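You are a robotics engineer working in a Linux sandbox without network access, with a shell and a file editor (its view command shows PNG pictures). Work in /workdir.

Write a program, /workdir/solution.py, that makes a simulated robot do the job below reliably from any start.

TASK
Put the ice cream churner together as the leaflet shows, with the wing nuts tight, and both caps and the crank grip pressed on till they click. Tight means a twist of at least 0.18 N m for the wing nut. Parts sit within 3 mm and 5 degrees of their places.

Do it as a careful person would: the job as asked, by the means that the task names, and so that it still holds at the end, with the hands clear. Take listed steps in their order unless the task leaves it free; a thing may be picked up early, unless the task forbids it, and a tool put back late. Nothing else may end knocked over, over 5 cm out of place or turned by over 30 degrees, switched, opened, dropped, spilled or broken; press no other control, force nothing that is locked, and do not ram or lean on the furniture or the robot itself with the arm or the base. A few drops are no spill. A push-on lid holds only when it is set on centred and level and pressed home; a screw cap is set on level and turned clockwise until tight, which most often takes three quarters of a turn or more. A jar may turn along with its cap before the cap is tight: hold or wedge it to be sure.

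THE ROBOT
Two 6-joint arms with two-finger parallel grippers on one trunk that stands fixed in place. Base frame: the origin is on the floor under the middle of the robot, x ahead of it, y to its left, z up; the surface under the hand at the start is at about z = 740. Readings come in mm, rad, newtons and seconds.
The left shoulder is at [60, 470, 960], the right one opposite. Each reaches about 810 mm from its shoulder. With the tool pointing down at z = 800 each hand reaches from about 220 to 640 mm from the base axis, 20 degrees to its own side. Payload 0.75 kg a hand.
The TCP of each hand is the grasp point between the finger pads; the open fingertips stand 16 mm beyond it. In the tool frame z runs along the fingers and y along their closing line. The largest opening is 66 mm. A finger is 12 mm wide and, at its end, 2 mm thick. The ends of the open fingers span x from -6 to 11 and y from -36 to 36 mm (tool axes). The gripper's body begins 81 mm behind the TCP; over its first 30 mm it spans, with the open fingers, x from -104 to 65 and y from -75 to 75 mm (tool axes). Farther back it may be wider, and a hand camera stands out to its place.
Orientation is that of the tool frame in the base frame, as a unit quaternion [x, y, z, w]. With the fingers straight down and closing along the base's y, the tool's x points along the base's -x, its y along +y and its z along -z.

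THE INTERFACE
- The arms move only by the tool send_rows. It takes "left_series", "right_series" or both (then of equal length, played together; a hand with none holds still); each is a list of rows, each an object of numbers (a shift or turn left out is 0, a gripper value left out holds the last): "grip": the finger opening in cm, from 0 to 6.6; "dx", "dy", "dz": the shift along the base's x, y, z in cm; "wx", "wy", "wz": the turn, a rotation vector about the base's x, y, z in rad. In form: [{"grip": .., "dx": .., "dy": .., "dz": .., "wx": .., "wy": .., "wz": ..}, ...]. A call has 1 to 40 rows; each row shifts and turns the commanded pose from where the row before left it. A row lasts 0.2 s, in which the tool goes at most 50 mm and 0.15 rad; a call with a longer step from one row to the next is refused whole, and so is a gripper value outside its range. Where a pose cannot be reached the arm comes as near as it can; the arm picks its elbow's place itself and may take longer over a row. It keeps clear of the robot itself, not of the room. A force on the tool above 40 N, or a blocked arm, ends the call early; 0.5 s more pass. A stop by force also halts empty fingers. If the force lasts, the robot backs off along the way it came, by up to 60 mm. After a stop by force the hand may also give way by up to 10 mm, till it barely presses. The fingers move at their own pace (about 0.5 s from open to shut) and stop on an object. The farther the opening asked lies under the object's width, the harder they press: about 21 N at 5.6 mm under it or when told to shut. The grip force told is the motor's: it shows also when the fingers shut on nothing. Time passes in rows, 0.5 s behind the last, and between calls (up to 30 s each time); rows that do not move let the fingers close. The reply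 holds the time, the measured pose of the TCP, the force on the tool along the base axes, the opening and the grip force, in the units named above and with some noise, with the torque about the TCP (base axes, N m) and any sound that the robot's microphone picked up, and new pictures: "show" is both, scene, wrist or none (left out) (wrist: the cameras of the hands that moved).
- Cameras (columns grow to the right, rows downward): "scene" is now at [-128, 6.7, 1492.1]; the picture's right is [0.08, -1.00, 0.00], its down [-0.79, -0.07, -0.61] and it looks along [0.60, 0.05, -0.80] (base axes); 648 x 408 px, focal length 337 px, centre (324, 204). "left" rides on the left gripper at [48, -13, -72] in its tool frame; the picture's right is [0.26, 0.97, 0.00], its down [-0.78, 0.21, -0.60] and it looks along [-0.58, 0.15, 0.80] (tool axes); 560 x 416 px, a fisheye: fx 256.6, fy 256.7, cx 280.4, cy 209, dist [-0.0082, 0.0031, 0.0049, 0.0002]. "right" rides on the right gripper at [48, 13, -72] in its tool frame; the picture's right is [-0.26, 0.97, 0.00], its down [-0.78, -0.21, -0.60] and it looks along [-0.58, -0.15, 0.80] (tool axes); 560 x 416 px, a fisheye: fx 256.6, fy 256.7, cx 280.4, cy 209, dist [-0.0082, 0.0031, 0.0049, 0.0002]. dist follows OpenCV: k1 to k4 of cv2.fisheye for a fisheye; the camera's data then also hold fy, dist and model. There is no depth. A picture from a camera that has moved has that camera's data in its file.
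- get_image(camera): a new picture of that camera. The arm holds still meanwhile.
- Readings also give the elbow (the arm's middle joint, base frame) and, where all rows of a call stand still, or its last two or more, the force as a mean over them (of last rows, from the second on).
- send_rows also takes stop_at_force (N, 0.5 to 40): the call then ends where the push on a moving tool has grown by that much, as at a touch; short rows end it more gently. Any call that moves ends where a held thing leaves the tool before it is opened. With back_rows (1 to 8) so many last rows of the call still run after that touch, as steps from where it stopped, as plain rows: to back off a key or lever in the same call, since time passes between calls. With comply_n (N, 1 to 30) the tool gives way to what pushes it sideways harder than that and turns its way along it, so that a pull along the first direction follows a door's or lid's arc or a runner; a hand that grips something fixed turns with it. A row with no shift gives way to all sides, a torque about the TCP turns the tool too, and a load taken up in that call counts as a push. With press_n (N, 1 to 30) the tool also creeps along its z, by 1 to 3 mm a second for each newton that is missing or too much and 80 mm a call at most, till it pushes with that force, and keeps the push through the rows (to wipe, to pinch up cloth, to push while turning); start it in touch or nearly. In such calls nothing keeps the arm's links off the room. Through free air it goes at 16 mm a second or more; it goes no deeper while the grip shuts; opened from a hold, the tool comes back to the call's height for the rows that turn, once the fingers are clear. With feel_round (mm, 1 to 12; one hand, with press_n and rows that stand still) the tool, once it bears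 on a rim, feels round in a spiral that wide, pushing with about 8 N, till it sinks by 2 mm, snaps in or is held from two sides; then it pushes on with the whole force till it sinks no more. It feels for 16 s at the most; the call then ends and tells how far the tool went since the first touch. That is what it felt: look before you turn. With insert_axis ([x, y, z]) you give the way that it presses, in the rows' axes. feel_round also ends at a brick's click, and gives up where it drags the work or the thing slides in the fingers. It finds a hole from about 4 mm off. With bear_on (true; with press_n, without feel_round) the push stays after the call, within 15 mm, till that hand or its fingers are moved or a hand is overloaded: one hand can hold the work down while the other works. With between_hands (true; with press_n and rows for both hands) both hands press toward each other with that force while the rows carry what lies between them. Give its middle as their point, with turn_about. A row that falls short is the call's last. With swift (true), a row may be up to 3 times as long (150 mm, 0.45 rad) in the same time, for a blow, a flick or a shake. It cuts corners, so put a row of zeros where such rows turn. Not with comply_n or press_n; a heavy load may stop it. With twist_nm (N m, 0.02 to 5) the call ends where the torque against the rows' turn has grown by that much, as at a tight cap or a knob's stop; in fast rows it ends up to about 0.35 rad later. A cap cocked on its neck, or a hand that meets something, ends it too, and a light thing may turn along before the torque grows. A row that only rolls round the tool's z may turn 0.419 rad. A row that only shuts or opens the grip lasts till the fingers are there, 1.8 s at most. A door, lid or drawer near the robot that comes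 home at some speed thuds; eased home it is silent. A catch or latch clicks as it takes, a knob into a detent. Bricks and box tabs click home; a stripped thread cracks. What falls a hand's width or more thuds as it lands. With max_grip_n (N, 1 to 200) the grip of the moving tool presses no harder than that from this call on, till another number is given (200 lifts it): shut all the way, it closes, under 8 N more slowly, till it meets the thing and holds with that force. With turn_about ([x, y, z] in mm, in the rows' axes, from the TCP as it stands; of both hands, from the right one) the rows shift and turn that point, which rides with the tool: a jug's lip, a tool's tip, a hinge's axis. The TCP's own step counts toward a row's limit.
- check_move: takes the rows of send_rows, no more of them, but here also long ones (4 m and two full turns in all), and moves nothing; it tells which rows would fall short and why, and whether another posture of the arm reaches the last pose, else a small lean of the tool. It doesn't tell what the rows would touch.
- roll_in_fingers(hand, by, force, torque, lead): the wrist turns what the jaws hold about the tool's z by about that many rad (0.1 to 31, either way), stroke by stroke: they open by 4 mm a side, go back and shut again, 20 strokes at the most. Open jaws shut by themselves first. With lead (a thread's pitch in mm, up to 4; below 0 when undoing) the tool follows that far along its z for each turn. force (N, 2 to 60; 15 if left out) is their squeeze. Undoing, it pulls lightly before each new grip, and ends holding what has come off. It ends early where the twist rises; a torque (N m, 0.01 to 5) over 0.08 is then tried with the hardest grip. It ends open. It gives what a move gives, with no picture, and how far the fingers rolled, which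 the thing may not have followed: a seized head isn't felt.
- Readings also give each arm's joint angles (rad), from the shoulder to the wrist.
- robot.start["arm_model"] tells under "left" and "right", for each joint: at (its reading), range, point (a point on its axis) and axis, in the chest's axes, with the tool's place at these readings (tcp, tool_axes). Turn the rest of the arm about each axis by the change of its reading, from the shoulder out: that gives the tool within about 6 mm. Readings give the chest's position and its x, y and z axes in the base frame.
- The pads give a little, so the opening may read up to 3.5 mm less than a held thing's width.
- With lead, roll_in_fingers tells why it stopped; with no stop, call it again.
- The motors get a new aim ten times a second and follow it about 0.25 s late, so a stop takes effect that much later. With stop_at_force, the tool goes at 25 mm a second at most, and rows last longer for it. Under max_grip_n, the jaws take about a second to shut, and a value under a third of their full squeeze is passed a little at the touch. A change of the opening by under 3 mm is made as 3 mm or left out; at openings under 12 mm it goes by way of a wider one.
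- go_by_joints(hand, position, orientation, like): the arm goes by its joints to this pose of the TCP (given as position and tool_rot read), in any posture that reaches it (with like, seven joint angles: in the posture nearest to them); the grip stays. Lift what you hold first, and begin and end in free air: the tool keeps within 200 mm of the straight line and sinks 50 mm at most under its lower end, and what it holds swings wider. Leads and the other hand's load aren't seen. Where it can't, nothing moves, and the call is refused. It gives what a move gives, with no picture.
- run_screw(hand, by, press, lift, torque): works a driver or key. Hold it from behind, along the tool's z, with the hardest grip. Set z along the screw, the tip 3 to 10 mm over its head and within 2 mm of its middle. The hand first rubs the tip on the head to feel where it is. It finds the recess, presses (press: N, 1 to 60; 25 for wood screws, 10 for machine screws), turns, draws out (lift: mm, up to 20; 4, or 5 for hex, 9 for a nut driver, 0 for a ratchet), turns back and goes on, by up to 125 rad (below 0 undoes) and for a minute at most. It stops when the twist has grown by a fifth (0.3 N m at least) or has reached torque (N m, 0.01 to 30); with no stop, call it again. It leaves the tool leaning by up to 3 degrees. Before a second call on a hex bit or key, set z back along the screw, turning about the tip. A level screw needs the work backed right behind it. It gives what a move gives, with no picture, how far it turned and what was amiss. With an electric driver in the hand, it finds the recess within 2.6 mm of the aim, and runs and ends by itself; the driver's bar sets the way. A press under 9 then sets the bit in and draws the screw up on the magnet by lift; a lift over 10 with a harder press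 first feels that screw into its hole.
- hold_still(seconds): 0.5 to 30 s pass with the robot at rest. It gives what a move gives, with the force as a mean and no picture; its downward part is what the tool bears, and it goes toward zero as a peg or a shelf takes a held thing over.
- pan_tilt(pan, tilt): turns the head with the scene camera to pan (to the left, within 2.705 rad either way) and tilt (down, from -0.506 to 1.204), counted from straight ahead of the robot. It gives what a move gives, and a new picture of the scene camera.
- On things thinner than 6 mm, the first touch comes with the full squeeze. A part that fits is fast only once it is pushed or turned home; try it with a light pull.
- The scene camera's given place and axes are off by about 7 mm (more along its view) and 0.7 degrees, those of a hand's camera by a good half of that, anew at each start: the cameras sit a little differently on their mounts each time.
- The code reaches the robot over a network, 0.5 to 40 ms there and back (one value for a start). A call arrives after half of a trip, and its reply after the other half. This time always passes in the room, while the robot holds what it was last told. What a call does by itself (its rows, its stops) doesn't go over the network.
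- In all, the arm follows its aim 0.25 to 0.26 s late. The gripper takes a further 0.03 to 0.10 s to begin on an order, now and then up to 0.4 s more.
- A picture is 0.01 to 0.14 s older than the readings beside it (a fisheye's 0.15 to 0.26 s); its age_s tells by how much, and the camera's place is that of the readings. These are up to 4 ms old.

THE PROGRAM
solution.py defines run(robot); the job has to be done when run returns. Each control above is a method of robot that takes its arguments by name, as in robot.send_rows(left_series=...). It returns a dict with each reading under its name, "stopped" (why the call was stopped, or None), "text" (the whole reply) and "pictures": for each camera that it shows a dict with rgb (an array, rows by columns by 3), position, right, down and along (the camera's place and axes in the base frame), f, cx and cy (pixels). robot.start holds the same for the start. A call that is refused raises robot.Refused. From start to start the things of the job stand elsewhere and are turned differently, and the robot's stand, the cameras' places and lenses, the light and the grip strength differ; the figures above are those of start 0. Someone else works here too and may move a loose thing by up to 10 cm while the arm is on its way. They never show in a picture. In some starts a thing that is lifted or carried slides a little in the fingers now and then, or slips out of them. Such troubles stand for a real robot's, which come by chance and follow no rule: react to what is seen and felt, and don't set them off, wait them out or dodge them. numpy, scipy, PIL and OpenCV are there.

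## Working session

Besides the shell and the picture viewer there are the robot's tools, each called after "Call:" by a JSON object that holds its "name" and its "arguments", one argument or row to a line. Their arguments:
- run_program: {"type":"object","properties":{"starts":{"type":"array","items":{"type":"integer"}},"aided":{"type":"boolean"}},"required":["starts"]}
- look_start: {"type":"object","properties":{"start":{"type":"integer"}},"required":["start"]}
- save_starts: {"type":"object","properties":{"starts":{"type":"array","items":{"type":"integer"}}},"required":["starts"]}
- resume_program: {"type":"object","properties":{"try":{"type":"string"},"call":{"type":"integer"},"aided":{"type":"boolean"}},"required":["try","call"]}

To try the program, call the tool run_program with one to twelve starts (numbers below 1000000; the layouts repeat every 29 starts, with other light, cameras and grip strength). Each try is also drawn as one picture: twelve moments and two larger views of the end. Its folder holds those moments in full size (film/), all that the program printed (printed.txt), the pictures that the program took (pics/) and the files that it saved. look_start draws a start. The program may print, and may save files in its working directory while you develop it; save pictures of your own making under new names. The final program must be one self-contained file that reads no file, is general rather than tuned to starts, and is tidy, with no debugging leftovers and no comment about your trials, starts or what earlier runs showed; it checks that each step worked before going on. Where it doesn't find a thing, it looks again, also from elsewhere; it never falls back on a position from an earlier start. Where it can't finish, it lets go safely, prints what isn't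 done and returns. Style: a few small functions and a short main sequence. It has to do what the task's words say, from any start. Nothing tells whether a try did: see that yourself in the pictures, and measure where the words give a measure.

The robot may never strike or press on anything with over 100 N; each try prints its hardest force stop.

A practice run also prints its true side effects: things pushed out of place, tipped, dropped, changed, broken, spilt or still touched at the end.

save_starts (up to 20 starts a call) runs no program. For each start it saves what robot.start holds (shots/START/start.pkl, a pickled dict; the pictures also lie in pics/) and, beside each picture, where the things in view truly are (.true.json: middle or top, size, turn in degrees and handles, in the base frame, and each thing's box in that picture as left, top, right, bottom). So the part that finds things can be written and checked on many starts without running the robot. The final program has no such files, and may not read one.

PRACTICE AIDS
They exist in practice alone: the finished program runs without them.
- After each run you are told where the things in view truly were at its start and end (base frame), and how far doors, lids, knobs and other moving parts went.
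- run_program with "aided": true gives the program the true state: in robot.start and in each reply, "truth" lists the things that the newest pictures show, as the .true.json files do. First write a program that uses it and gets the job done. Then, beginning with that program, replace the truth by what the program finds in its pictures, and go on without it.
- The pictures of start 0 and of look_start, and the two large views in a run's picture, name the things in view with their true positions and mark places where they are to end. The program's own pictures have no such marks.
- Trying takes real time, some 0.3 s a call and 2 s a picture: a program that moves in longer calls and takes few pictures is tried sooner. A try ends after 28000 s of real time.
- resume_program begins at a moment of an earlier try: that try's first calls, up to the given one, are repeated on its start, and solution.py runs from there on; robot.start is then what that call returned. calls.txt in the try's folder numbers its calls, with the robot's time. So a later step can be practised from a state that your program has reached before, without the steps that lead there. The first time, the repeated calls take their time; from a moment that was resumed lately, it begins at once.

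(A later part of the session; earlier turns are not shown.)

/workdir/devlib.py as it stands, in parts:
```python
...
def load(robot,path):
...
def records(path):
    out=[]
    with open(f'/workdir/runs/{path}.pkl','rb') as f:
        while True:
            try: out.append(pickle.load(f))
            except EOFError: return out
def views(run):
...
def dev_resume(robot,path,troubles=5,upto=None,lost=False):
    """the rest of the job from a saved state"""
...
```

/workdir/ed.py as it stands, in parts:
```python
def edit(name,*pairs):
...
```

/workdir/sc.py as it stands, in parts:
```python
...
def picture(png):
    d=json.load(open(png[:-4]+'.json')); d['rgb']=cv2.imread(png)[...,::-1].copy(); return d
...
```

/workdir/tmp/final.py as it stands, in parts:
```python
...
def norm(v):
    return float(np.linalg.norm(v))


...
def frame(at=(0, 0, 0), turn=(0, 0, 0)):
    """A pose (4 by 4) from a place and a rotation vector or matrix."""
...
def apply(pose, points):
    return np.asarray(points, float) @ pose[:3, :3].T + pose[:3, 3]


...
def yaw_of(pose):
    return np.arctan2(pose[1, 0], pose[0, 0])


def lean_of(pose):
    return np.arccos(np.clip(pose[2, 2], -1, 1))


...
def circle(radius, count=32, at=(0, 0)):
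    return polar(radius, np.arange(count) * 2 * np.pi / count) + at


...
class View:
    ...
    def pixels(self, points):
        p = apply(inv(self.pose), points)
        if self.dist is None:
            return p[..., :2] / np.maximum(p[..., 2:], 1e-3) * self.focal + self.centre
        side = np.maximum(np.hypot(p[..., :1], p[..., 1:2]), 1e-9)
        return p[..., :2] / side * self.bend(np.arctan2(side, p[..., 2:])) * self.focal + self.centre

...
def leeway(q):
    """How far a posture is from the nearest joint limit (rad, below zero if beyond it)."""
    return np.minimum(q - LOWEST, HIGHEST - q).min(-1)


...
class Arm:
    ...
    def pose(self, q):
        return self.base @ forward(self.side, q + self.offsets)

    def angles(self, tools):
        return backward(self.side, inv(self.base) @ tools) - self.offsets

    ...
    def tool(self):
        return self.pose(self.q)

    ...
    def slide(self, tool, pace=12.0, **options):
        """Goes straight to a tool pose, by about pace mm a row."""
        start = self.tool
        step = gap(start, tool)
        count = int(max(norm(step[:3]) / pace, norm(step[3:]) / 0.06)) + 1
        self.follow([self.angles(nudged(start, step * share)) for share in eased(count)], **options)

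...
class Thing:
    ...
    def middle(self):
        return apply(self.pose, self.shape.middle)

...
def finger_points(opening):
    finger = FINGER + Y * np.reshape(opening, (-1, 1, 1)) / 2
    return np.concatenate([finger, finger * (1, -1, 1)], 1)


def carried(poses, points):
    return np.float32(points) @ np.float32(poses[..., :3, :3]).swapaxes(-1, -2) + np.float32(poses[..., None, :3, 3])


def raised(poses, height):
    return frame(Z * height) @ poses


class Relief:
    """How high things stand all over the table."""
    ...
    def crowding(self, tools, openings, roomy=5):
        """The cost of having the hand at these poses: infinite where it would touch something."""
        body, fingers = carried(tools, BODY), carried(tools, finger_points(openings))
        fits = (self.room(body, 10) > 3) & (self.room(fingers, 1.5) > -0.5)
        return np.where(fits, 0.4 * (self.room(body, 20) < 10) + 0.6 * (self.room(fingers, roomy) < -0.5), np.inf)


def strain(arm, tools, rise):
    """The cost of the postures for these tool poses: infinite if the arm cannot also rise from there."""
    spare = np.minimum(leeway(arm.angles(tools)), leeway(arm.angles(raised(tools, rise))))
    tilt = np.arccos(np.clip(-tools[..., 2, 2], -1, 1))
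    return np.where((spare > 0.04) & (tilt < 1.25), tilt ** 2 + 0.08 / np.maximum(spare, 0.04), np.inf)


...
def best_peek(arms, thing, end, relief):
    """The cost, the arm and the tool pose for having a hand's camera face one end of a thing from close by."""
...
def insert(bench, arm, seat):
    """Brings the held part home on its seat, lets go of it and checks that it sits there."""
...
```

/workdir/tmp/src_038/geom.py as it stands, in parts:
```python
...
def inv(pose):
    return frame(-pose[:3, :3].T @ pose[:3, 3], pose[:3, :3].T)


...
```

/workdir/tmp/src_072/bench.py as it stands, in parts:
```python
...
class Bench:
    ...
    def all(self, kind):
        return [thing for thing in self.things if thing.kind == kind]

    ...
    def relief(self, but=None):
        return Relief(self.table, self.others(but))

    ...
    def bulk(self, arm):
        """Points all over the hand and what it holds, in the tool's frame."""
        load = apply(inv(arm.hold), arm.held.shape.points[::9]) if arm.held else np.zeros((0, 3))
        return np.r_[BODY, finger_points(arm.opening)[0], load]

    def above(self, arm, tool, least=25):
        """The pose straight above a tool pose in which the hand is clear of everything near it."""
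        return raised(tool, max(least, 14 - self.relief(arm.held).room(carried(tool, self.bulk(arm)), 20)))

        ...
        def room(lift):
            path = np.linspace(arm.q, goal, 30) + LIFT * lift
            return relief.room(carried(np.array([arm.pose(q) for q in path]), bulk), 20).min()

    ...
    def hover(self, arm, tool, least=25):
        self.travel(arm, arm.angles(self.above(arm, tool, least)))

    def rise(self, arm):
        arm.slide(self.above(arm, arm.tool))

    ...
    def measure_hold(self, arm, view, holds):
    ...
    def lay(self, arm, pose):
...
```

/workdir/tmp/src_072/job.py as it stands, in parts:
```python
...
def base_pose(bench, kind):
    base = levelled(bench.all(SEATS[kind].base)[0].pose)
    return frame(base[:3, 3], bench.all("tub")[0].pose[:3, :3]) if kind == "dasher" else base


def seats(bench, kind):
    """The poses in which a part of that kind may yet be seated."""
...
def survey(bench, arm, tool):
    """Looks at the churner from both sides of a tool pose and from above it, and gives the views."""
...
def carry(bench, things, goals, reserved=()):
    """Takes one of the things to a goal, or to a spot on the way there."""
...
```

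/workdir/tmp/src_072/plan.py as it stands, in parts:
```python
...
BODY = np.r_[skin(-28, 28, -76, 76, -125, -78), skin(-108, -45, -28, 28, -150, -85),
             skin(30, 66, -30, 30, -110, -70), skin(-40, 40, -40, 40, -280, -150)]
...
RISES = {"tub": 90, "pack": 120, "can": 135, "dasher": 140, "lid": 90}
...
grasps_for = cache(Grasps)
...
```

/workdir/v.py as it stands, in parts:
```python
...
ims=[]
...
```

```bash
cd /workdir; cat > tmp/k3.py <<'E'
import sys; sys.path.insert(0,'/workdir')
from devlib import *
from bench import *
_,b=load(None,'072_start65/m202'); V=views('072_start65')
print('tub',b.all('tub')[0].pose[:3,3],yaw_of(b.all('tub')[0].pose)*57.3,[(t.kind,t.middle.round()) for t in b.all('pack')])
arm=b.arms[0]
for d in records('072_start65/sends'):
    if 211<=d['n']<=217 or 306<=d['n']<=310:
        print(d['n'],d['side'],d['held'],d['stopped'],d['w'],len(d['aims']),'q0',d['q0'],'q',d['q'],'tool',arm.pose(d['q'])[:3,3].round())
        if d['n'] in(213,308):
            v=V[d['n']-1]
            for a in d['aims'][::2]:
                T=arm.pose(a-arm.sag(a)); P=apply(T@inv(v.hold),SHAPES['pack'].points)
                print('     ',a,T[:3,3].round(),'pack low',P[P[:,2].argmin()].round())
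E
OMP_NUM_THREADS=1 python3 tmp/k3.py | cut -c1-260; ls runs/072_start65/pics/*.png | sed 's/.*\///' | sort -n | awk -F_ '$1>228 && $1<256' | tr '\n' ' '
```

```text
tub [311.26 -32.15 740.  ] -32.67282227513788 [('pack', array([364., 165., 789.])), ('pack', array([696., 393., 790.])), ('pack', array([361., -20., 801.])), ('pack', array([300.,  19., 801.]))]
211 left pack None [ 2.6  -2.6  -3.1  -0.05 -0.02  0.01] 5 q0 [-0.79  0.43  1.75 -0.02  0.97  1.91] q [-0.79  0.39  1.72 -0.02  1.05  1.91] tool [358. 169. 861.]
212 left pack None [ 2.5  -1.5  -3.2  -0.09 -0.03 -0.04] 1 q0 [-0.79  0.39  1.72 -0.02  1.05  1.91] q [-0.79  0.39  1.72 -0.02  1.05  1.91] tool [358. 169. 861.]
213 left pack None [-1.    1.2   2.6   0.24 -0.07 -0.07] 31 q0 [-0.79  0.39  1.72 -0.02  1.05  1.91] q [-1.21  0.94  0.42 -0.04  1.99  0.14] tool [244. -27. 958.]
      [-0.79  0.34  1.7  -0.02  1.08  1.9 ] [356. 170. 875.] pack low [384. 185. 777.]
      [-0.79  0.23  1.7  -0.02  1.19  1.9 ] [345. 181. 922.] pack low [373. 196. 824.]
      [-0.8   0.23  1.69 -0.02  1.22  1.89] [344. 181. 926.] pack low [382. 176. 827.]
      [-0.82  0.26  1.62 -0.02  1.26  1.8 ] [344. 167. 932.] pack low [381. 165. 833.]
      [-0.86  0.31  1.5  -0.03  1.34  1.64] [343. 142. 944.] pack low [379. 146. 845.]
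      [-0.91  0.39  1.33 -0.03  1.46  1.41] [339. 111. 960.] pack low [372. 121. 860.]
      [-0.97  0.47  1.14 -0.03  1.59  1.15] [327.  77. 978.] pack low [326.  48. 878.]
      [-1.03  0.56  0.93 -0.04  1.73  0.88] [310.  46. 995.] pack low [314.  21. 894.]
      [-1.09  0.64  0.74 -0.04  1.86  0.61] [ 288.   22. 1009.] pack low [298.   2. 908.]
      [-1.15  0.72  0.57 -0.04  1.98  0.39] [ 266.    7. 1020.] pack low [266. -21. 918.]
      [-1.18  0.77  0.45 -0.05  2.06  0.23] [ 248.   -2. 1027.] pack low [253. -26. 924.]
      [-1.2   0.8   0.38 -0.05  2.1   0.14] [ 239.   -5. 1030.] pack low [246. -28. 927.]
      [-1.21  0.81  0.38 -0.05  2.09  0.13] [ 239.   -8. 1023.] pack low [246. -31. 919.]
      [-1.21  0.9   0.38 -0.05  2.04  0.13] [244. -22. 974.] pack low [250. -40. 870.]
      [-1.21  0.96  0.38 -0.05  2.01  0.13] [246. -28. 944.] pack low [251. -44. 839.]
      [-1.2   0.95  0.38 -0.04  2.01  0.14] [248. -25. 948.] pack low [254. -42. 843.]
214 left pack None [ 3.3  -8.2   6.5   0.4  -0.01 -0.07] 1 q0 [-1.21  0.94  0.42 -0.04  1.99  0.14] q [-1.21  0.94  0.42 -0.04  1.99  0.14] tool [244. -27. 958.]
215 left pack None [-1.4   2.2  -2.9  -0.08  0.01 -0.11] 7 q0 [-1.21  0.94  0.42 -0.04  1.99  0.14] q [-1.21  0.89  0.33 -0.05  2.13  0.14] tool [ 237.  -11. 1007.]
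216 left pack None [ 1.6  -2.5  -1.6   0.09  0.04  0.01] 29 q0 [-1.21  0.89  0.33 -0.05  2.13  0.14] q [-0.8   0.39  1.71  0.    1.07  1.89] tool [358. 167. 863.]
217 left pack None [-1.9   3.2  -2.1  -0.04 -0.02 -0.04] 4 q0 [-0.8   0.39  1.71  0.    1.07  1.89] q [-0.8   0.41  1.72  0.    1.04  1.89] tool [356. 168. 850.]
306 left pack None [-2.8   1.9  -2.9  -0.06  0.01  0.01] 5 q0 [-0.8   0.27  2.01 -0.02  0.87  1.79] q [-0.8   0.22  1.99 -0.01  0.95  1.79] tool [312. 210. 862.]
307 left pack None [-1.7   3.2  -3.2  -0.08 -0.07 -0.03] 1 q0 [-0.8   0.22  1.99 -0.01  0.95  1.79] q [-0.8   0.22  1.99 -0.01  0.95  1.79] tool [312. 210. 862.]
308 left pack None [  4.9  -15.3    6.6    0.51  -0.04  -0.01] 30 q0 [-0.8   0.22  1.99 -0.01  0.95  1.79] q [-1.22  0.93  0.46 -0.01  1.98  0.22] tool [243. -25. 951.]
      [-0.81  0.18  1.97 -0.02  0.97  1.78] [311. 210. 871.] pack low [302. 214. 773.]
      [-0.81  0.07  1.97 -0.02  1.08  1.78] [301. 220. 911.] pack low [291. 225. 812.]
      [-0.81  0.01  1.97 -0.02  1.15  1.78] [293. 228. 934.] pack low [284. 233. 836.]
      [-0.83  0.05  1.91 -0.02  1.18  1.72] [297. 215. 935.] pack low [335. 216. 836.]
      [-0.86  0.12  1.76 -0.02  1.27  1.57] [305. 185. 951.] pack low [297. 154. 852.]
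      [-0.92  0.23  1.52 -0.02  1.41  1.34] [311. 141. 974.] pack low [307. 110. 875.]
      [-0.99  0.36  1.24 -0.02  1.58  1.06] [307.  92. 999.] pack low [310.  63. 899.]
      [-1.07  0.5   0.95 -0.02  1.76  0.78] [ 292.   50. 1020.] pack low [301.  25. 920.]
      [-1.14  0.62  0.69 -0.02  1.91  0.52] [ 271.   20. 1036.] pack low [270. -11. 934.]
      [-1.19  0.71  0.49 -0.02  2.03  0.33] [ 251.    3. 1044.] pack low [255. -25. 942.]
      [-1.21  0.76  0.39 -0.02  2.09  0.22] [ 239.   -3. 1048.] pack low [246. -30. 945.]
      [-1.22  0.78  0.38 -0.02  2.09  0.21] [ 238.   -6. 1041.] pack low [246. -32. 938.]
      [-1.22  0.86  0.38 -0.02  2.05  0.21] [243. -18. 995.] pack low [248. -39. 891.]
      [-1.22  0.95  0.38 -0.02  2.02  0.21] [245. -25. 948.] pack low [249. -42. 843.]
      [-1.22  0.96  0.38 -0.02  2.01  0.21] [246. -26. 941.] pack low [249. -42. 836.]
309 left pack None [  4.8  -15.2    6.6    0.39  -0.07  -0.03] 1 q0 [-1.22  0.93  0.46 -0.01  1.98  0.22] q [-1.22  0.93  0.46 -0.01  1.97  0.22] tool [243. -25. 950.]
310 left pack None [ 0.8  -4.2  -0.7  -0.01  0.    0.  ] 8 q0 [-1.22  0.93  0.46 -0.01  1.97  0.22] q [-1.22  0.87  0.39 -0.01  2.11  0.22] tool [ 233.   -8. 1005.]
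231_left.png 238_left.png 241_left.png 249_left.png 251_left.png 
```

```bash
cd /workdir; cat v.py | head -30; RAW=1 python3 - <<'E'
import sys; sys.path.insert(0,'/workdir')
from devlib import *
from bench import *
V=views('072_start65'); ims=[]
for c in (212,214,307,309):
    v=V[c]; im=np.ascontiguousarray(v.picture['rgb'][...,::-1]).copy()
    for k,p in v.things:
        if k=='tub':
            for x,y in v.pixels(apply(p,SHAPES[k].points[::3])): 
                if abs(x)<2000 and abs(y)<2000: cv2.circle(im,(int(x),int(y)),0,(0,255,255))
    for x,y in v.pixels(apply(v.tool@inv(v.hold),SHAPES['pack'].points[::2])): cv2.circle(im,(int(x),int(y)),0,(0,0,255))
    ims.append(cv2.resize(im,None,fx=1.5,fy=1.5))
cv2.imwrite('tmp/a.png',np.vstack([np.hstack(ims[:2]),np.hstack(ims[2:])]))
E
```

```text
# v.py RUN KINDS CALLS... : overlay of the believed poses on logged views
from devlib import *
from calib import draw,sheet
from job import *
V=views(sys.argv[1]); kinds=sys.argv[2].split(',')
if len(sys.argv)<4: print([(n,v.held) for n,v in V.items()]); sys.exit()
ims=[]
for n in sys.argv[3:]:
    v=V[int(n)]; items=[]
    T=[(k,p) for k,p in v.things if k==kinds[0]]
    k,p=min(T,key=lambda t:norm(t[1][:3,3]-v.tool[:3,3]))
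    if v.held==k: p=v.tool@inv(v.hold)
    items=[(SHAPES[k],p)]
    A=v.pixels(apply(p,SHAPES[k].points)); c=(A.min(0)+A.max(0))/2; r=(A.max(0)-A.min(0)).max()/2+int(os.environ.get('PAD',25)); size=int(os.environ.get('SIZE',520))
    items+=[(SHAPES[k],v.tool@inv(v.hold) if v.held==k else p) for k,p in v.things if k in kinds[1:]]
    s=size/(2*r); lo=c-r
    im=cv2.warpAffine(v.rgb[...,::-1].copy(),np.array([[s,0,-lo[0]*s],[0,s,-lo[1]*s]]),(size,size),flags=cv2.INTER_CUBIC)
    if not os.environ.get('RAW'):
      for (S,p),col in zip(items,[(255,0,255),(0,255,255),(0,255,0),(255,255,0),(0,0,255)]*5):
        for q in v.pixels(apply(p,S.points[visible_edges(v,S,p,[o for o in items if o[1] is not p],3000)])): cv2.circle(im,tuple(np.round((q-lo)*s*16).astype(int)),12,col,-1,cv2.LINE_AA,4)
    cv2.putText(im,n,(4,14),0,0.5,(0,255,255),1); ims.append(im)
sheet(ims,cols=min(3,len(ims)))
```

View /workdir/tmp/a.png

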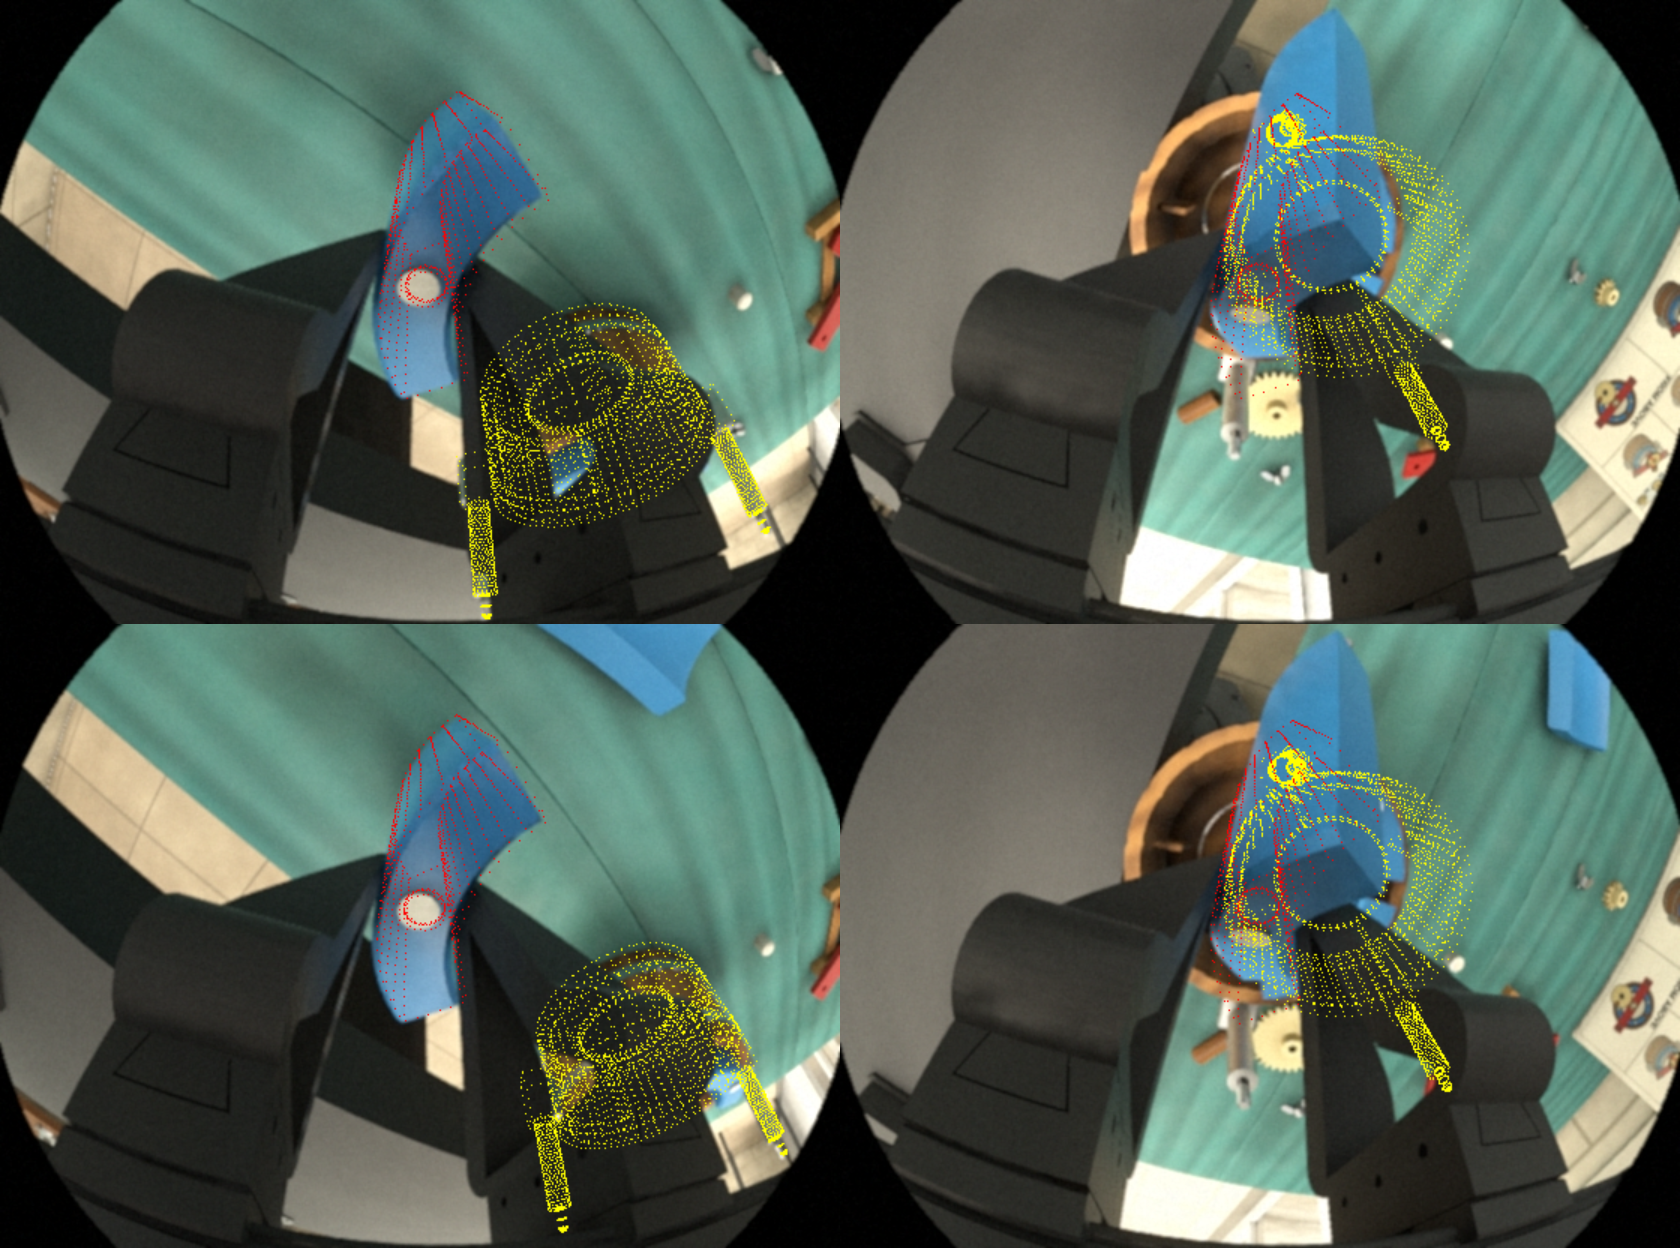

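```bash
cd /workdir; cat > tmp/k3.py <<'E'
import sys; sys.path.insert(0,'/workdir')
from devlib import *
from bench import *
from scipy.spatial import cKDTree
_,b=load(None,'072_start65/m202'); V=views('072_start65')
arm=b.arms[0]; tub=b.all('tub')[0]; v=V[212]
pack=b.all('pack')[0]; arm.held,arm.hold,arm.opening=pack,v.hold,v.opening
P=apply(tub.pose,SHAPES['tub'].points); tree=cKDTree(P); rel=b.relief(pack)
print('studs',apply(tub.pose,np.array([[90,0,166],[-90,0,166.]])), len(SHAPES['pack'].points))
d=[d for d in records('072_start65/sends') if d['n']==213][0]
for a in list(d['aims'][10:])+[d['q']+arm.sag(d['q'])]:
    T=arm.pose(a-arm.sag(a)); Q=apply(T@inv(v.hold),SHAPES['pack'].points); D,I=tree.query(Q)
    print(T[:3,3].round(),'dist %.1f'%D.min(),Q[D.argmin()].round(),P[I[D.argmin()]].round(),'room %.1f'%rel.room(carried(T,b.bulk(arm)),20))
Q=apply(T@inv(v.hold),SHAPES['pack'].points); print(Q.min(0),Q.max(0)); print(np.round(SHAPES['pack'].points[::9]).astype(int).tolist())
E
OMP_NUM_THREADS=1 python3 tmp/k3.py | cut -c1-1500; cat src/kine.py
```

```text
studs [[387.02 -80.73 906.  ]
 [235.5   16.43 906.  ]] 1652
[339. 111. 960.] dist 47.1 [328.  80. 861.] [324.  45. 830.] room 120.5
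[334.  94. 969.] dist 43.7 [318.  63. 870.] [316.  46. 830.] room 39.7
[327.  77. 978.] dist 48.1 [326.  48. 878.] [326.  44. 830.] room 27.5
[319.  61. 986.] dist 56.4 [322.  34. 886.] [322.  37. 830.] room 35.1
[310.  46. 995.] dist 51.2 [293.  24. 895.] [242.  17. 890.] room 42.9
[ 299.   33. 1002.] dist 42.8 [283.  23. 904.] [242.  17. 890.] room 50.2
[ 288.   22. 1009.] dist 34.4 [272.  20. 911.] [238.  17. 904.] room 56.7
[ 276.   14. 1015.] dist 26.4 [261.  17. 918.] [238.  16. 904.] room 27.5
[ 266.    7. 1020.] dist 21.6 [250.  14. 923.] [237.  16. 906.] room 16.4
[ 256.    2. 1024.] dist 21.8 [240.  13. 927.] [237.  16. 906.] room 20.3
[ 248.   -2. 1027.] dist 25.1 [232.  12. 931.] [235.  15. 906.] room 23.0
[ 243.   -4. 1029.] dist 27.7 [247.  14. 932.] [237.  16. 906.] room 25.2
[ 239.   -5. 1030.] dist 27.9 [243.  13. 933.] [237.  16. 906.] room 26.5
[ 238.   -5. 1031.] dist 28.1 [242.  13. 934.] [237.  16. 906.] room 26.9
[ 239.   -8. 1023.] dist 20.8 [242.  14. 926.] [237.  16. 906.] room 18.8
[ 241.  -15. 1001.] dist 5.6 [243.  16. 906.] [238.  16. 904.] room -2.4
[244. -22. 974.] dist 3.1 [226.  18. 890.] [229.  17. 890.] room -27.2
[245. -26. 952.] dist 0.4 [229.  20. 881.] [229.  19. 881.] room -47.7
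[246. -28. 944.] dist 0.5 [234.  23. 890.] [234.  23. 890.] room -56.0
[246. -28. 944.] dist 0.5 [234.  23. 890.] [234.  23. 890.] room -56.0
[248. -25. 948.] dist 0.3 [229.  14. 857.] [229.  14. 857.] room -52.1
[244. -27. 958.] dist 0.4 [229.  18. 886.] [229.  18. 886.] room -42.6
[224.77 -63.48 853.48] [270.41  35.32 963.69]
[[52, -42, 96], [61, -27, 96], [66, -11, 96], [67, 7, 96], [63, 24, 96], [55, 39, 96], [42, 35, 96], [40, 23, 96], [45, 8, 96], [45, -8, 96], [40, -23, 96], [42, -35, 96], [55, -39, 0], [63, -24, 0], [67, -7, 0], [66, 11, 0], [61, 27, 0], [52, 42, 0], [39, 32, 0], [42, 20, 0], [46, 4, 0], [45, -11, 0], [38, -26, 0], [45, -37, 0], [52, -43, 9], [52, -43, 27], [52, -43, 45], [52, -43, 63], [52, -43, 81], [56, -36, 3], [56, -36, 21], [56, -36, 39], [56, -36, 57], [56, -36, 75], [56, -36, 93], [60, -30, 15], [60, -30, 33], [60, -30, 51], [60, -30, 69], [60, -30, 87], [63, -23, 9], [63, -23, 27], [63, -23, 45], [63, -23, 63], [63, -23, 81], [65, -15, 3], [65, -15, 21], [65, -15, 39], [65, -15, 57], [65, -15, 75], [65, -15, 93], [67, -8, 15], [67, -8, 33], [67, -8, 51], [67, -8, 69], [67, -8, 87], [67, 0, 9], [67, 0, 27], [67, 0, 45], [67, 0, 63], [67, 0, 81], [67, 8, 3], [67, 8, 21], [67, 8, 39], [67, 8, 57], [67, 8, 75], [67, 8, 93], [65, 15, 15], [65, 15, 33], [65, 15, 51], [65, 15, 69], [65, 15, 87], [63, 23, 9], [63, 23, 27], [63, 23, 45], [63, 23, 63], [63, 23, 81], [60, 30, 3], [60, 30, 21], [60, 30, 39], [60, 30, 57], [60, 30, 75], [60, 30, 93], [56, 36, 15], [56, 36, 33], [56, 36, 51], [56, 36, 69], [56, 36, 87], [52, 43, 9], [52, 43, 27], [52, 43, 45], [52, 43, 63], [52, 43, 81], [35, 29, 3], [35, 29, 21], [35, 29, 39], [35, 29, 57], [35, 29, 75], [35, 29, 93], [39, 25, 15], [39, 25, 33], [39, 25, 51], [39, 25, 69], [39, 25, 87], [41, 20, 9],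 [41, 20, 27], [41, 20, 45], [
from geom import *


# ---------------------------------------------------------------- kinematics

SIDES = {"left": 1, "right": -1}
UPPER, FORE, HAND = np.array([59.55, 0, 300]), 300.0, 199.75
LOWEST = np.array([-2.6, -1.5, 0.40, -2.0, 0.15, -2.95])
HIGHEST = np.array([2.6, 1.24, 2.9, 2.0, 2.1, 2.95])


def shoulder(side):
    return np.array([60, 470 * SIDES[side], 960.0])


def links(side, q):
    """The frames of the six joints and of the tool."""
    steps = ((shoulder(side), Z, q[0]), (0 * X, Y, q[1]), (UPPER, Y, q[2] - np.pi / 2), (0 * X, X, q[3]),
             (FORE * X, Y, q[4]), (0 * X, X, q[5]), (HAND * X, Y, np.pi / 2))
    frames = [np.eye(4)]
    for at, axis, angle in steps:
        frames.append(frames[-1] @ frame(at, axis * angle))
    return frames[1:]


def forward(side, q):
    return links(side, q)[-1]


def jacobian(side, q):
    *joints, tool = links(side, q)
    axes = [joint[:3, i] for joint, i in zip(joints, (2, 1, 1, 0, 1, 0))]
    return np.array([np.r_[np.cross(a, tool[:3, 3] - j[:3, 3]), a] for a, j in zip(axes, joints)]).T


def backward(side, tools):
    """The joint angles for one tool pose or an array of them, with the elbow up and the wrist bent down."""
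    x, y, z = np.moveaxis(tools[..., :3, 3] - HAND * tools[..., :3, 2] - shoulder(side), -1, 0)
    upper, crank, span = norm(UPPER), np.arctan2(UPPER[0], UPPER[2]), np.sqrt(x * x + y * y + z * z)
    lift = np.arccos(np.clip((upper ** 2 + span ** 2 - FORE ** 2) / (2 * upper * span), -1, 1))
    fold = np.arccos(np.clip((upper ** 2 + FORE ** 2 - span ** 2) / (2 * upper * FORE), -1, 1))
    q = [np.arctan2(y, x), np.arctan2(np.hypot(x, y), z) - lift - crank, np.pi - fold + crank]
    c0, s0, c, s = np.cos(q[0]), np.sin(q[0]), np.sin(q[1] + q[2]), -np.cos(q[1] + q[2])
    forearm = np.moveaxis([[c0 * c, s0 * c, -s], [-s0, c0, 0 * s], [c0 * s, s0 * s, c]], (0, 1), (-2, -1))
    m = forearm @ tools[..., :3, :3]
    return np.stack(q + [np.arctan2(m[..., 1, 2], -m[..., 2, 2]), np.arccos(np.clip(m[..., 0, 2], -1, 1)),
                         np.arctan2(m[..., 0, 1], -m[..., 0, 0])], -1)


def leeway(q):
    """How far a posture is from the nearest joint limit (rad, below zero if beyond it)."""
    return np.minimum(q - LOWEST, HIGHEST - q).min(-1)


def tool_pose(at, heading, tilt=0.0, roll=0.0):
    """The tool pointing down, tilted toward the heading, then rolled about its own axis."""
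    return frame(at, Z * heading) @ turned(Y, np.pi - tilt) @ turned(Z, roll)
```

```bash
cd /workdir; cat > tmp/k4.py <<'E'
import sys,glob; sys.path.insert(0,'/workdir')
from devlib import *
from bench import *
for run in sorted(glob.glob('runs/072*')+glob.glob('runs/059*')+glob.glob('runs/071*')):
    run=run[5:]; st=sorted(glob.glob(f'runs/{run}/m*.state'),key=lambda s:int(s.split('/m')[1][:-6]))[0]
    _,b=load(None,st[5:-6]); out=[]
    S={d['n']:d for d in records(run+'/sends')}
    for d in records(run+'/views'):
        arm=b.arms[d['side']=='right']; s=S.get(d['n']-1)
        if not s or s['side']!=d['side']: continue
        q=s['aims'][-1]-s['trim']+np.array([0,10+(UPPER[2]*np.sin(d['q'][1])+UPPER[0]*np.cos(d['q'][1]))/20,10,0,3,0])*1e-3
        if leeway(q)<0.004 and len(s['aims'])>6:
            things=[Thing(k,p) for k,p in d['things']]
            held=d['held'] and min((t for t in things if t.kind==d['held']),key=lambda t:norm(t.middle-S[d['n']-1].get('x',0)-arm.pose(s['q0'])[:3,3]))
            arm.held,arm.hold,arm.opening=held,d['hold'],d['opening']
            rel=Relief(b.table,[t for t in things if t is not held])
            out.append((d['n'],d['held'],int(np.argmin(np.minimum(q-LOWEST,HIGHEST-q))),int(rel.room(carried(d['tool'],b.bulk(arm)),20)),int(rel.room(carried(d['tool'],b.bulk(arm)),5))))
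    print(run,out)
E
OMP_NUM_THREADS=1 python3 tmp/k4.py | cut -c1-600
```

```text
059_start52 [(82, None, 5, 224, 224), (131, None, 5, 130, 152), (148, None, 5, 218, 218), (336, 'pack', 2, -47, -27)]
059_start53 []
059_start54 [(234, 'pack', 2, 21, 23)]
059_start55 [(283, None, 5, 187, 195), (300, None, 5, 112, 121), (370, None, 5, 208, 224), (394, None, 5, 186, 192), (431, None, 5, 186, 192), (481, None, 5, 209, 224), (542, None, 5, 186, 194), (559, None, 5, 111, 120), (592, None, 5, 223, 225), (653, None, 5, 186, 195), (670, None, 5, 113, 113)]
059_start57 [(261, 'pack', 2, 9, 15)]
059_start58 [(180, 'pack', 2, 18, 69), (319, None, 5, 191, 201), (336, None, 5, 114, 126), (477, None, 5, 193, 204), (494, None, 5, 209, 229), (535, None, 5, 122, 133), (572, None, 5, 120, 135), (588, None, 5, 189, 204), (605, None, 5, 207, 227), (666, None, 5, 173, 203), (683, None, 5, 115, 123)]
071_start59 [(865, None, 5, 224, 224), (912, None, 5, 141, 146), (929, None, 5, 90, 114), (994, None, 5, 223, 223), (1011, None, 5, 223, 223), (1058, None, 5, 90, 113), (1101, None, 5, 91, 115), (1123, None, 5, 222, 222), (1140, None, 5, 225, 225)]
071_start62 [(125, 'pack', 2, -68, -66), (197, 'pack', 2, -69, 0)]
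072_start65 [(214, 'pack', 2, -42, -24), (239, None, 5, 153, 189), (256, None, 5, 131, 131), (309, 'pack', 2, -50, -46), (694, None, 5, 221, 221)]
072_start66 []
072_start67 []
072_start68 []
072_start69 [(664, None, 5, 83, 96), (681, None, 5, 123, 148)]
072_start70 []
```

```bash
cd /workdir; python3 - <<'E'
from ed import edit
edit('job',
('''    local, views = inv(base_pose(bench, kind)) @ seat, survey(bench, arm, seat @ arm.hold)
''','''    local, lookout = inv(base_pose(bench, kind)) @ seat, seat @ arm.hold
    if kind == "pack" and leeway(arm.angles(bench.above(arm, lookout))) < 0.03:
        lookout = seat @ BETWEEN_THE_STUDS @ arm.hold
    views = survey(bench, arm, lookout)
'''),
('''BY_THE_HUB = frame(''','''BETWEEN_THE_STUDS = frame((-18, 0, 90))  # from its seat, where a pack waits that cannot be held above the studs
BY_THE_HUB = frame('''),
('''    place = best_place(way.arm, thing, way.arm.hold, way.arm.opening + 11, bench.relief(thing), way)
    if place is None:
''','''    place = best_place(way, bench.relief(thing))
    if place is None and thing.kind == "nut":  # laid down askew, it falls onto its side again
        askew = grasps_for("nut").squared[way.grasp] @ inv(way.arm.hold)
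        way = way._replace(places=way.places @ askew, costs=np.where(way.places[:, 2, 2] < 0.7, way.costs, np.inf))
        place = best_place(way, bench.relief(thing))
    if place is None:
'''))
edit('plan',
(('def best_place(','def best_peek('),'''def best_place(way, relief):
    """The index of the place on a route that suits the way the thing is now held, or None."""
    arm, tools = way.arm, way.places @ way.arm.hold
    costs = way.costs + strain(arm, tools, RISES.get(arm.held.kind, 70))
    costs[np.isfinite(costs)] += relief.crowding(raised(tools[np.isfinite(costs)], 2), arm.opening + 11)
    return costs.argmin() if np.isfinite(costs.min()) else None


'''))
edit('bench',
('''LIFT = np.array([0, -1, 0, 0, 1, 0])
''','''LIFT, DRAW_IN = np.array([[0, -1, 0, 0, 1, 0], [0, -0.5, 1, 0, -0.5, 0]])  # joint moves that keep the tool's tilt
'''),
('''        relief, bulk, goal = self.relief(arm.held), self.bulk(arm), np.clip(goal, LOWEST, HIGHEST)
''','''        relief, bulk = self.relief(arm.held), self.bulk(arm)
        goal = np.clip(goal + DRAW_IN * max(LOWEST[2] - goal[2], 0), LOWEST, HIGHEST)
'''),
('''        arm.slide(self.above(arm, arm.tool))
''','''        """Goes straight up till the hand is clear, or as far as the arm reaches."""
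        tools = np.linspace(raised(arm.tool, 25), self.above(arm, arm.tool), 20)
        arm.slide(tools[(arm.angles(tools[1:])[:, 2] > LOWEST[2]).sum()])
'''),
('''        arm.held, arm.hold = thing, inv(thing.pose) @ arm.tool
''','''        arm.held, arm.hold, arm.taken = thing, inv(thing.pose) @ arm.tool, arm.tool
'''),
('''                with suppress(Trouble):
                    self.rise(arm)
                    self.hover(arm, arm.held.origin @ arm.hold)
                    self.lay(arm, arm.held.origin)
''','''                tool = arm.held.origin @ arm.hold
                tool = tool if leeway(arm.angles(tool)) > 0 else arm.taken
                with suppress(Trouble):
                    self.rise(arm)
                    self.hover(arm, tool)
                    self.lay(arm, tool @ inv(arm.hold))
'''))
edit('arm',("self.held = self.hold = self.pressed = None","self.held = self.hold = self.taken = self.pressed = None"))
E
grep -n "best_place" src/*.py *.py | head; cat > tmp/k2.py <<'E'
import sys; sys.path.insert(0,'/workdir')
from devlib import *
import job
from bench import *
def test(run,state,call):
    _,b=load(None,f'{run}/{state}'); V=views(run); v=V[call]
    class R: n=call
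    b.robot=R
    def pick(arm,thing,grasp):
        arm.held,arm.hold,arm.opening=thing,v.hold,v.opening; thing.origin=thing.pose; thing.play=1
        b.measure_hold(arm,v,[v.hold,grasps_for('nut').squared[grasp]])
    def set_down(arm,pose):
        T=pose@arm.hold; print('  set down',pose[:3,3],lean_of(pose),'nut low',apply(pose,SHAPES['nut'].points)[:,2].min(),'finger low',apply(T,finger_points(arm.opening)[0])[:,2].min(),'body',apply(T,BODY)[:,2].min(),arm.angles(T))
    b.pick,b.set_down=pick,set_down
    job.carry(b,[t for t in b.all('nut') if not t.done],job.seats(b,'nut'))
for a in (('072_start67','m476',487),('072_start67','m745',757),("072_start69","m550",564),("072_start69","m573",587)): test(*a)
E
OMP_NUM_THREADS=1 python3 tmp/k2.py 2>&1 | cut -c1-200
cat > solution.py <<'E'
import sys; sys.path.insert(0,'/workdir')
from devlib import *
def run(robot): dev_resume(robot,'072_start65/m202',troubles=3,upto='pack')
E
grep -c . runs/072_start65/calls.txt; sed -n 200,204p runs/072_start65/calls.txt; python3 -c "
import sys; sys.path.insert(0,'/workdir')
from devlib import *
print([(d['n'],d['text'][:10]) for d in records('072_start65/sends') if 200<=d['n']<=204])"
```

```text
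src/job.py:298:    place = best_place(way, bench.relief(thing))
src/job.py:302:        place = best_place(way, bench.relief(thing))
src/plan.py:211:def best_place(way, relief):
p3.py:12:        G=grasps_for(thing.kind); i=best_place(way.arm,thing,G.squared[way.grasp],G.widths[way.grasp]+12,Relief(table,others),way)
x2.py:26:        i=best_place(arm,pack,arm.hold,33,bench.relief(pack),Route(0,arm,0,spots,fees)); print(' place',i)
carry 487 nut right 16.27 [ 554.78 -219.13  746.16]
  hold 487 0.72 [ 0.18 -0.51 -0.51  0.36  1.19 -0.33] 32.7
  set down [ 389.3  -540.21  747.35] 1.69 nut low 739.9625763530773 finger low 739.4561501519939 body 824.3785274588345 [-0.15  0.43  2.13 -0.07  0.61  2.12]
carry 757 nut right 16.41 [ 637.4  -492.95  746.16]
  hold 757 0.55 [-0.12 -0.07 -0.45 -9.51  1.9   1.8 ] 32.3
  set down [ 483.95 -543.78  747.35] 1.69 nut low 739.9625763530773 finger low 739.2470102540481 body 821.8655072129692 [-0.17  0.61  1.76 -0.12  0.78  1.49]
carry 564 nut left 29.65 [590.48  24.38 746.16]
  hold 564 0.74 [ 0.39  0.51  1.74  4.2  -3.67 -1.57] 13.9
  set down [483.75 400.85 747.35] 1.69 nut low 739.9625763530772 finger low 740.1270673053784 body 741.6059862697139 [-0.57  0.81  1.74  1.07  1.11 -2.61]
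carry 587 nut left 30.66 [591.33  20.99 746.16]
  hold 587 0.55 [-1.08  0.75  1.73  7.32 -4.89 20.52] 14.0
  set down [413.36 443.92 748.58] 1.7930665565698418 nut low 740.1708118532633 finger low 741.5468112625454 body 749.928464152549 [-0.52  0.69  1.97  0.95  1.06 -2.48]
1266
200 558.4 s send_rows
201 559.5 s send_rows
202 560.3 s send_rows
203 563.5 s send_rows
204 565.7 s send_rows
[(200, 't: 558.4\nl'), (201, 't: 559.5\nl'), (202, 't: 560.3\nl'), (203, 't: 563.5\nl'), (204, 't: 565.7\nl')]
```

```bash
cd /workdir; sed -i 's/raised(tools\[np.isfinite(costs)\], 2)/raised(tools[np.isfinite(costs)], 1.2)/' src/plan.py
```

```text
(no output)
```

Call:
{"name": "resume_program", "arguments": {
  "try": "072_start65",
  "call": 202
}}

```text
start 65: the program ran to its end; ended at 754 s after 94 calls; force stops 0; side effects: none; picture: runs/073_start65/film.png
truly, at the start (base frame, mm): churn tub middle [414.0, 119.0, 823.0], turned -110.0 degrees; cold pack middle [665.0, 562.0, 789.0], turned 65.0 degrees; cold pack middle [592.0, 260.0, 789.0], turned 64.0 degrees; cold pack middle [695.0, 390.0, 789.0], turned 151.0 degrees; cold pack middle [363.0, 670.0, 789.0], turned 74.0 degrees; churn can middle [473.0, 502.0, 797.0], turned -95.0 degrees; churn dasher middle [349.0, 542.0, 826.0], turned 97.0 degrees; churn lid middle [439.0, 334.0, 753.0], turned -21.0 degrees; churn bridge middle [596.0, -139.0, 767.0], turned -153.0 degrees; small gear middle [637.0, 81.0, 750.0], turned -72.0 degrees; large gear middle [332.0, -124.0, 754.0], turned 69.0 degrees; wing nut middle [395.0, -292.0, 746.0], turned -132.0 degrees; wing nut middle [570.0, 70.0, 746.0], turned 170.0 degrees; white shaft cap middle [459.0, -70.0, 748.0], turned 2.0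 degrees; black axle cap middle [256.0, 51.0, 748.0], turned -37.0 degrees; wooden crank grip middle [279.0, -235.0, 749.0], turned -119.0 degrees
truly, at the end (base frame, mm): churn tub middle [309.0, -33.0, 823.0], turned -33.0 degrees; cold pack middle [257.0, -43.0, 801.0], turned -169.0 degrees; cold pack middle [359.0, -21.0, 801.0], turned 13.0 degrees; cold pack middle [321.0, -83.0, 801.0], turned -78.0 degrees; cold pack middle [298.0, 18.0, 801.0], turned 103.0 degrees; churn can middle [473.0, 502.0, 797.0], turned -95.0 degrees; churn dasher middle [349.0, 542.0, 826.0], turned 97.0 degrees; churn lid middle [439.0, 334.0, 753.0], turned -21.0 degrees; churn bridge middle [596.0, -139.0, 767.0], turned -153.0 degrees; small gear middle [637.0, 81.0, 750.0], turned -72.0 degrees; large gear middle [347.0, -203.0, 754.0], turned 70.0 degrees; wing nut middle [395.0, -292.0, 746.0], turned -132.0 degrees; wing nut middle [570.0, 70.0, 746.0], turned 170.0 degrees; white shaft cap middle [459.0, -70.0, 748.0], turned 2.0 degrees; wooden crank grip middle [279.0, -235.0, 749.0], turned -119.0 degrees
[-0.07 -0.09  0.04 -0.14  0.03  0.08] 21.4
  over 82 [-0.12 -0.68 82.68 -0.45  0.1  -0.1 ]
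  sink 69.0 [ 0.13  0.87 71.62  0.13  0.11  0.04] [-4.6, 13.9, -3.7]
  sink 61.0 [-0.14 -0.12 63.63  0.12  0.09 -0.1 ] [-4.4, 12.6, -4.1]
  sink 48.0 [ 0.15  0.08 50.32 -0.02 -0.02 -0.03] [-0.9, 5.2, -2.1]
  sink 30.16 [-0.71  1.19 31.58  0.14  0.05  0.05] [-4.8, 12.0, -2.9]
  sink 10.0 [ 0.32 -2.64 10.46 -0.26 -0.03  0.03] [3.2, -8.7, -0.8]
  sink 1.0 [-0.6   0.25  2.77  0.02  0.03  0.01] [-3.6, 12.0, -2.4]
  sink -0.5 [-2.22 -0.57  0.88 -0.03  0.22  0.08] [-1.7, 6.1, -1.7]
  hold 227 0.68 [ 0.31 -0.94 -0.12 -0.61 -0.14  0.05] 21.4
  home [-1.94 -1.63  0.74 -0.67  0.09  0.14]
  churner 0.46 [-0.28 -0.97  0.    0.    0.01 -0.35] 
  see 231 pack 0.7 [-1.29  0.73  1.32 -0.04 -0.04 -0.06]
STATE 231 real 48 s cpu 6 s rss 211
carry 231 pack left 8.64 [695.66 393.04 789.5 ]
  see 235 pack 0.52 [ 0.12  2.1  -0.32  0.04  0.1  -0.18]
  shut 21.8 21 [0.29 0.16 0.37] 33.3
  hold 246 0.5 [-1.43 -2.49  0.62 -0.51 -0.6  -2.88] 21.8
  hold 249 0.62 [-0.64 -0.88  0.26 -0.73  0.51  0.12] 21.8
  see 257 pack 0.58 [ 0.04  0.68  0.37 -0.02  0.01 -0.06]
STATE 257 real 95 s cpu 10 s rss 214
carry 257 pack right 1.09 [430.91  89.98 789.87]
  see 263 pack 0.56 [ 1.18  1.4  -0.65 -0.04 -0.03  1.33]
  shut 21.6 21 [ 0.01 -0.55 -0.81] 32.6
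  hold 271 0.54 [1.04 0.04 1.07 0.66 0.26 0.16] 21.6
  hold 273 0.65 [-0.26 -0.04  0.07 -0.    0.13 -0.03] 21.6
  hold 275 0.68 [ 0.2  -0.02  0.08  0.01 -0.13 -0.08] 21.6
  hold 277 0.6 [-0.67 -0.14  0.51 -0.13  0.76 -0.01] 21.6
  churner 0.6 [ 1.59  0.53  0.22 -0.01 -0.01  0.18] 
  see 277 tub 0.55 [ 0.02 -0.21  0.25 -0.03 -0.05 -0.04]
  hold 282 0.59 [-0.22  0.   -0.02 -0.01  0.06  0.08] 21.6
  over 82 [-0.86  0.49 82.11  0.08  0.18  0.01]
  sink 69.0 [-0.62  1.07 68.37  0.16  0.26 -0.19] [-1.1, -0.2, -1.9]
  sink 61.0 [-0.12  1.14 61.61  0.22  0.18 -0.33] [-1.0, -1.5, -2.4]
  sink 48.0 [-0.25  1.34 48.38  0.36  0.02  0.03] [0.8, 1.3, -1.3]
  sink 29.19 [ 0.12  0.37 29.32  0.07 -0.06  0.04] [0.6, -1.2, -1.3]
  sink 10.0 [-0.77  1.33 10.52  0.38  0.08  0.1 ] [0.2, 0.9, -2.7]
  sink 1.0 [-0.23  0.55  2.88  0.42 -0.12  0.09] [-0.7, -1.5, -0.6]
  sink -0.5 [ 0.7   0.9   1.97  0.21 -0.11  0.07] [-0.2, 0.4, -0.8]
  hold 290 0.55 [ 0.3   0.1  -0.47  0.12 -0.61  0.  ] 21.6
  home [ 1.16  1.02  1.5   0.34 -0.76  0.05]
  churner 0.5 [ 0.37  0.77  0.22  0.01 -0.   -0.15] 
  see 294 pack 0.61 [ 0.68  0.07  1.01 -0.   -0.06  1.26]
STATE 294 real 166 s cpu 14 s rss 214
```

```bash
cd /workdir; cat > tmp/audit.py <<'E'
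import sys,re,glob,numpy as np
for f in sorted(sum([glob.glob(f'/workdir/runs/{r}*/printed.txt') for r in sys.argv[1:]],[])):
    L=open(f).read().split('\n'); print('==',f.split('/')[-2]); what=''
    for i,l in enumerate(L):
        if l.startswith(('carry','drag')): what=' '.join(l.split()[:4])
        m=re.match(r'  (churner|hold \d+) ([\d.]+) \[(.*?)\]',l)
        if m:
            v=np.array(m[3].split(),float)
            if m[1]=='churner' and (np.hypot(*v[:2])>4.5 or abs(v[5])>3.5) and not L[i-1].startswith('  dragged'): print('   ',what,'|',l[:90],'| after',L[i-1].strip()[:40])
            if m[1]!='churner' and (float(m[2])<0.45): print('   ',what,'|',l[:90])
        m=re.match(r'  see \d+ .*? ([\d.]+) \[',l)
        if m and float(m[1])<0.45: print('   ',what,'|',l[:90])
E
python3 tmp/audit.py 072; for s in 65 66 67 68 69 70; do echo "== $s"; grep -h "push\|over" runs/072_start$s/printed.txt | awk '{print $1}' | sort | uniq -c | tr '\n' ' '; grep -c "^carry" runs/072_start$s/printed.txt; done
```

```text
== 072_start65
    carry 39 large gear |   see 42 large gear 0.07 [-0.01 -1.9   0.04 -0.01 -0.    0.83]
    carry 39 large gear |   see 42 large gear 0.07 [-3.65 -3.66 -0.05  0.    0.   -4.79]
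    carry 202 pack left |   hold 214 0.25 [-8.03 39.75  7.58 24.05  6.15 -4.23] 21.6
    carry 202 pack left |   churner 0.44 [-55.4  -11.69   0.16   0.01  -0.04 -43.29]  | after Trying again: the pack is not seen in th
    carry 295 pack left |   hold 309 0.28 [-2.25 43.13 17.66 28.77  1.66 -2.41] 21.6
    carry 295 pack left |   churner 0.46 [-57.77  -8.64   0.62  -0.04  -0.03 -44.21]  | after Trying again: the pack is not seen in th
    carry 486 can left |   see 490 can 0.37 [-0.15  2.67  0.1  -0.01  0.01 -0.  ]
    carry 486 can left |   hold 505 0.39 [-0.34 -1.09  0.45 -0.91  0.44  0.27] 2.1
    carry 486 can left |   hold 523 0.4 [-0.07 -2.28  1.31 -1.4   0.42  0.59] 2.1
    carry 486 can left |   see 527 can 0.43 [ 0.52  0.76 -0.22  0.04 -0.02 -0.  ]
    carry 703 nut right |   see 744 bridge 0.39 [-1.89  0.97  0.28 -4.69  2.6   0.25]
== 072_start66
    carry 403 lid left |   see 415 can 0.44 [ 1.71  0.45 -0.02  0.03 -0.03  0.01]
== 072_start67
    carry 436 nut right |   see 439 nut 0.06 [-0.13 -0.12  0.01 -0.43  0.63 -2.18]
    carry 436 nut right |   see 439 nut 0.21 [ 16.97 -20.15  -0.12  -1.41   2.03  -8.07]
    carry 615 nut right |   see 649 bridge 0.34 [-0.34 -0.53  0.08 -0.41  0.36  0.59]
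== 072_start68
    carry 347 pack left |   hold 379 0.43 [ 1.76 -0.54 -0.12 -0.19  1.01 -0.33] 21.7
    carry 481 bridge right |   see 515 bridge 0.44 [-0.05 -0.48  0.92  3.76 -2.44  0.12]
== 072_start69
    carry 244 can left |   see 248 can 0.44 [ 0.15  0.34 -0.17 -0.02  0.   -0.  ]
    carry 341 bridge left |   see 357 tub 0.31 [ 0.08 -0.24  0.65  0.08  0.04 -0.05]
    carry 592 nut left |   see 596 nut 0.06 [-0.59  1.9  -0.15  1.13  0.08  1.98]
    carry 592 nut left |   see 596 nut 0.27 [-27.26  24.73   0.1  -10.76  -0.67 -10.  ]
    carry 646 nut left |   see 649 nut 0.21 [ 2.51  6.21  0.    3.27 -0.2  -1.39]
    carry 646 nut left |   see 649 nut 0.19 [ 0.93  8.1   0.29  0.88 -0.07  3.95]
== 072_start70
    carry 280 bridge right |   see 313 bridge 0.44 [ 0.37 -0.24  0.8   4.21 -2.79 -0.08]
== 65
     21 over       2 push 29
== 66
     20 over       2 push 24
== 67
     21 over       3 push 31
== 68
     17 over       1 push 25
== 69
     17 over 26
== 70
     15 over       3 push 18
```

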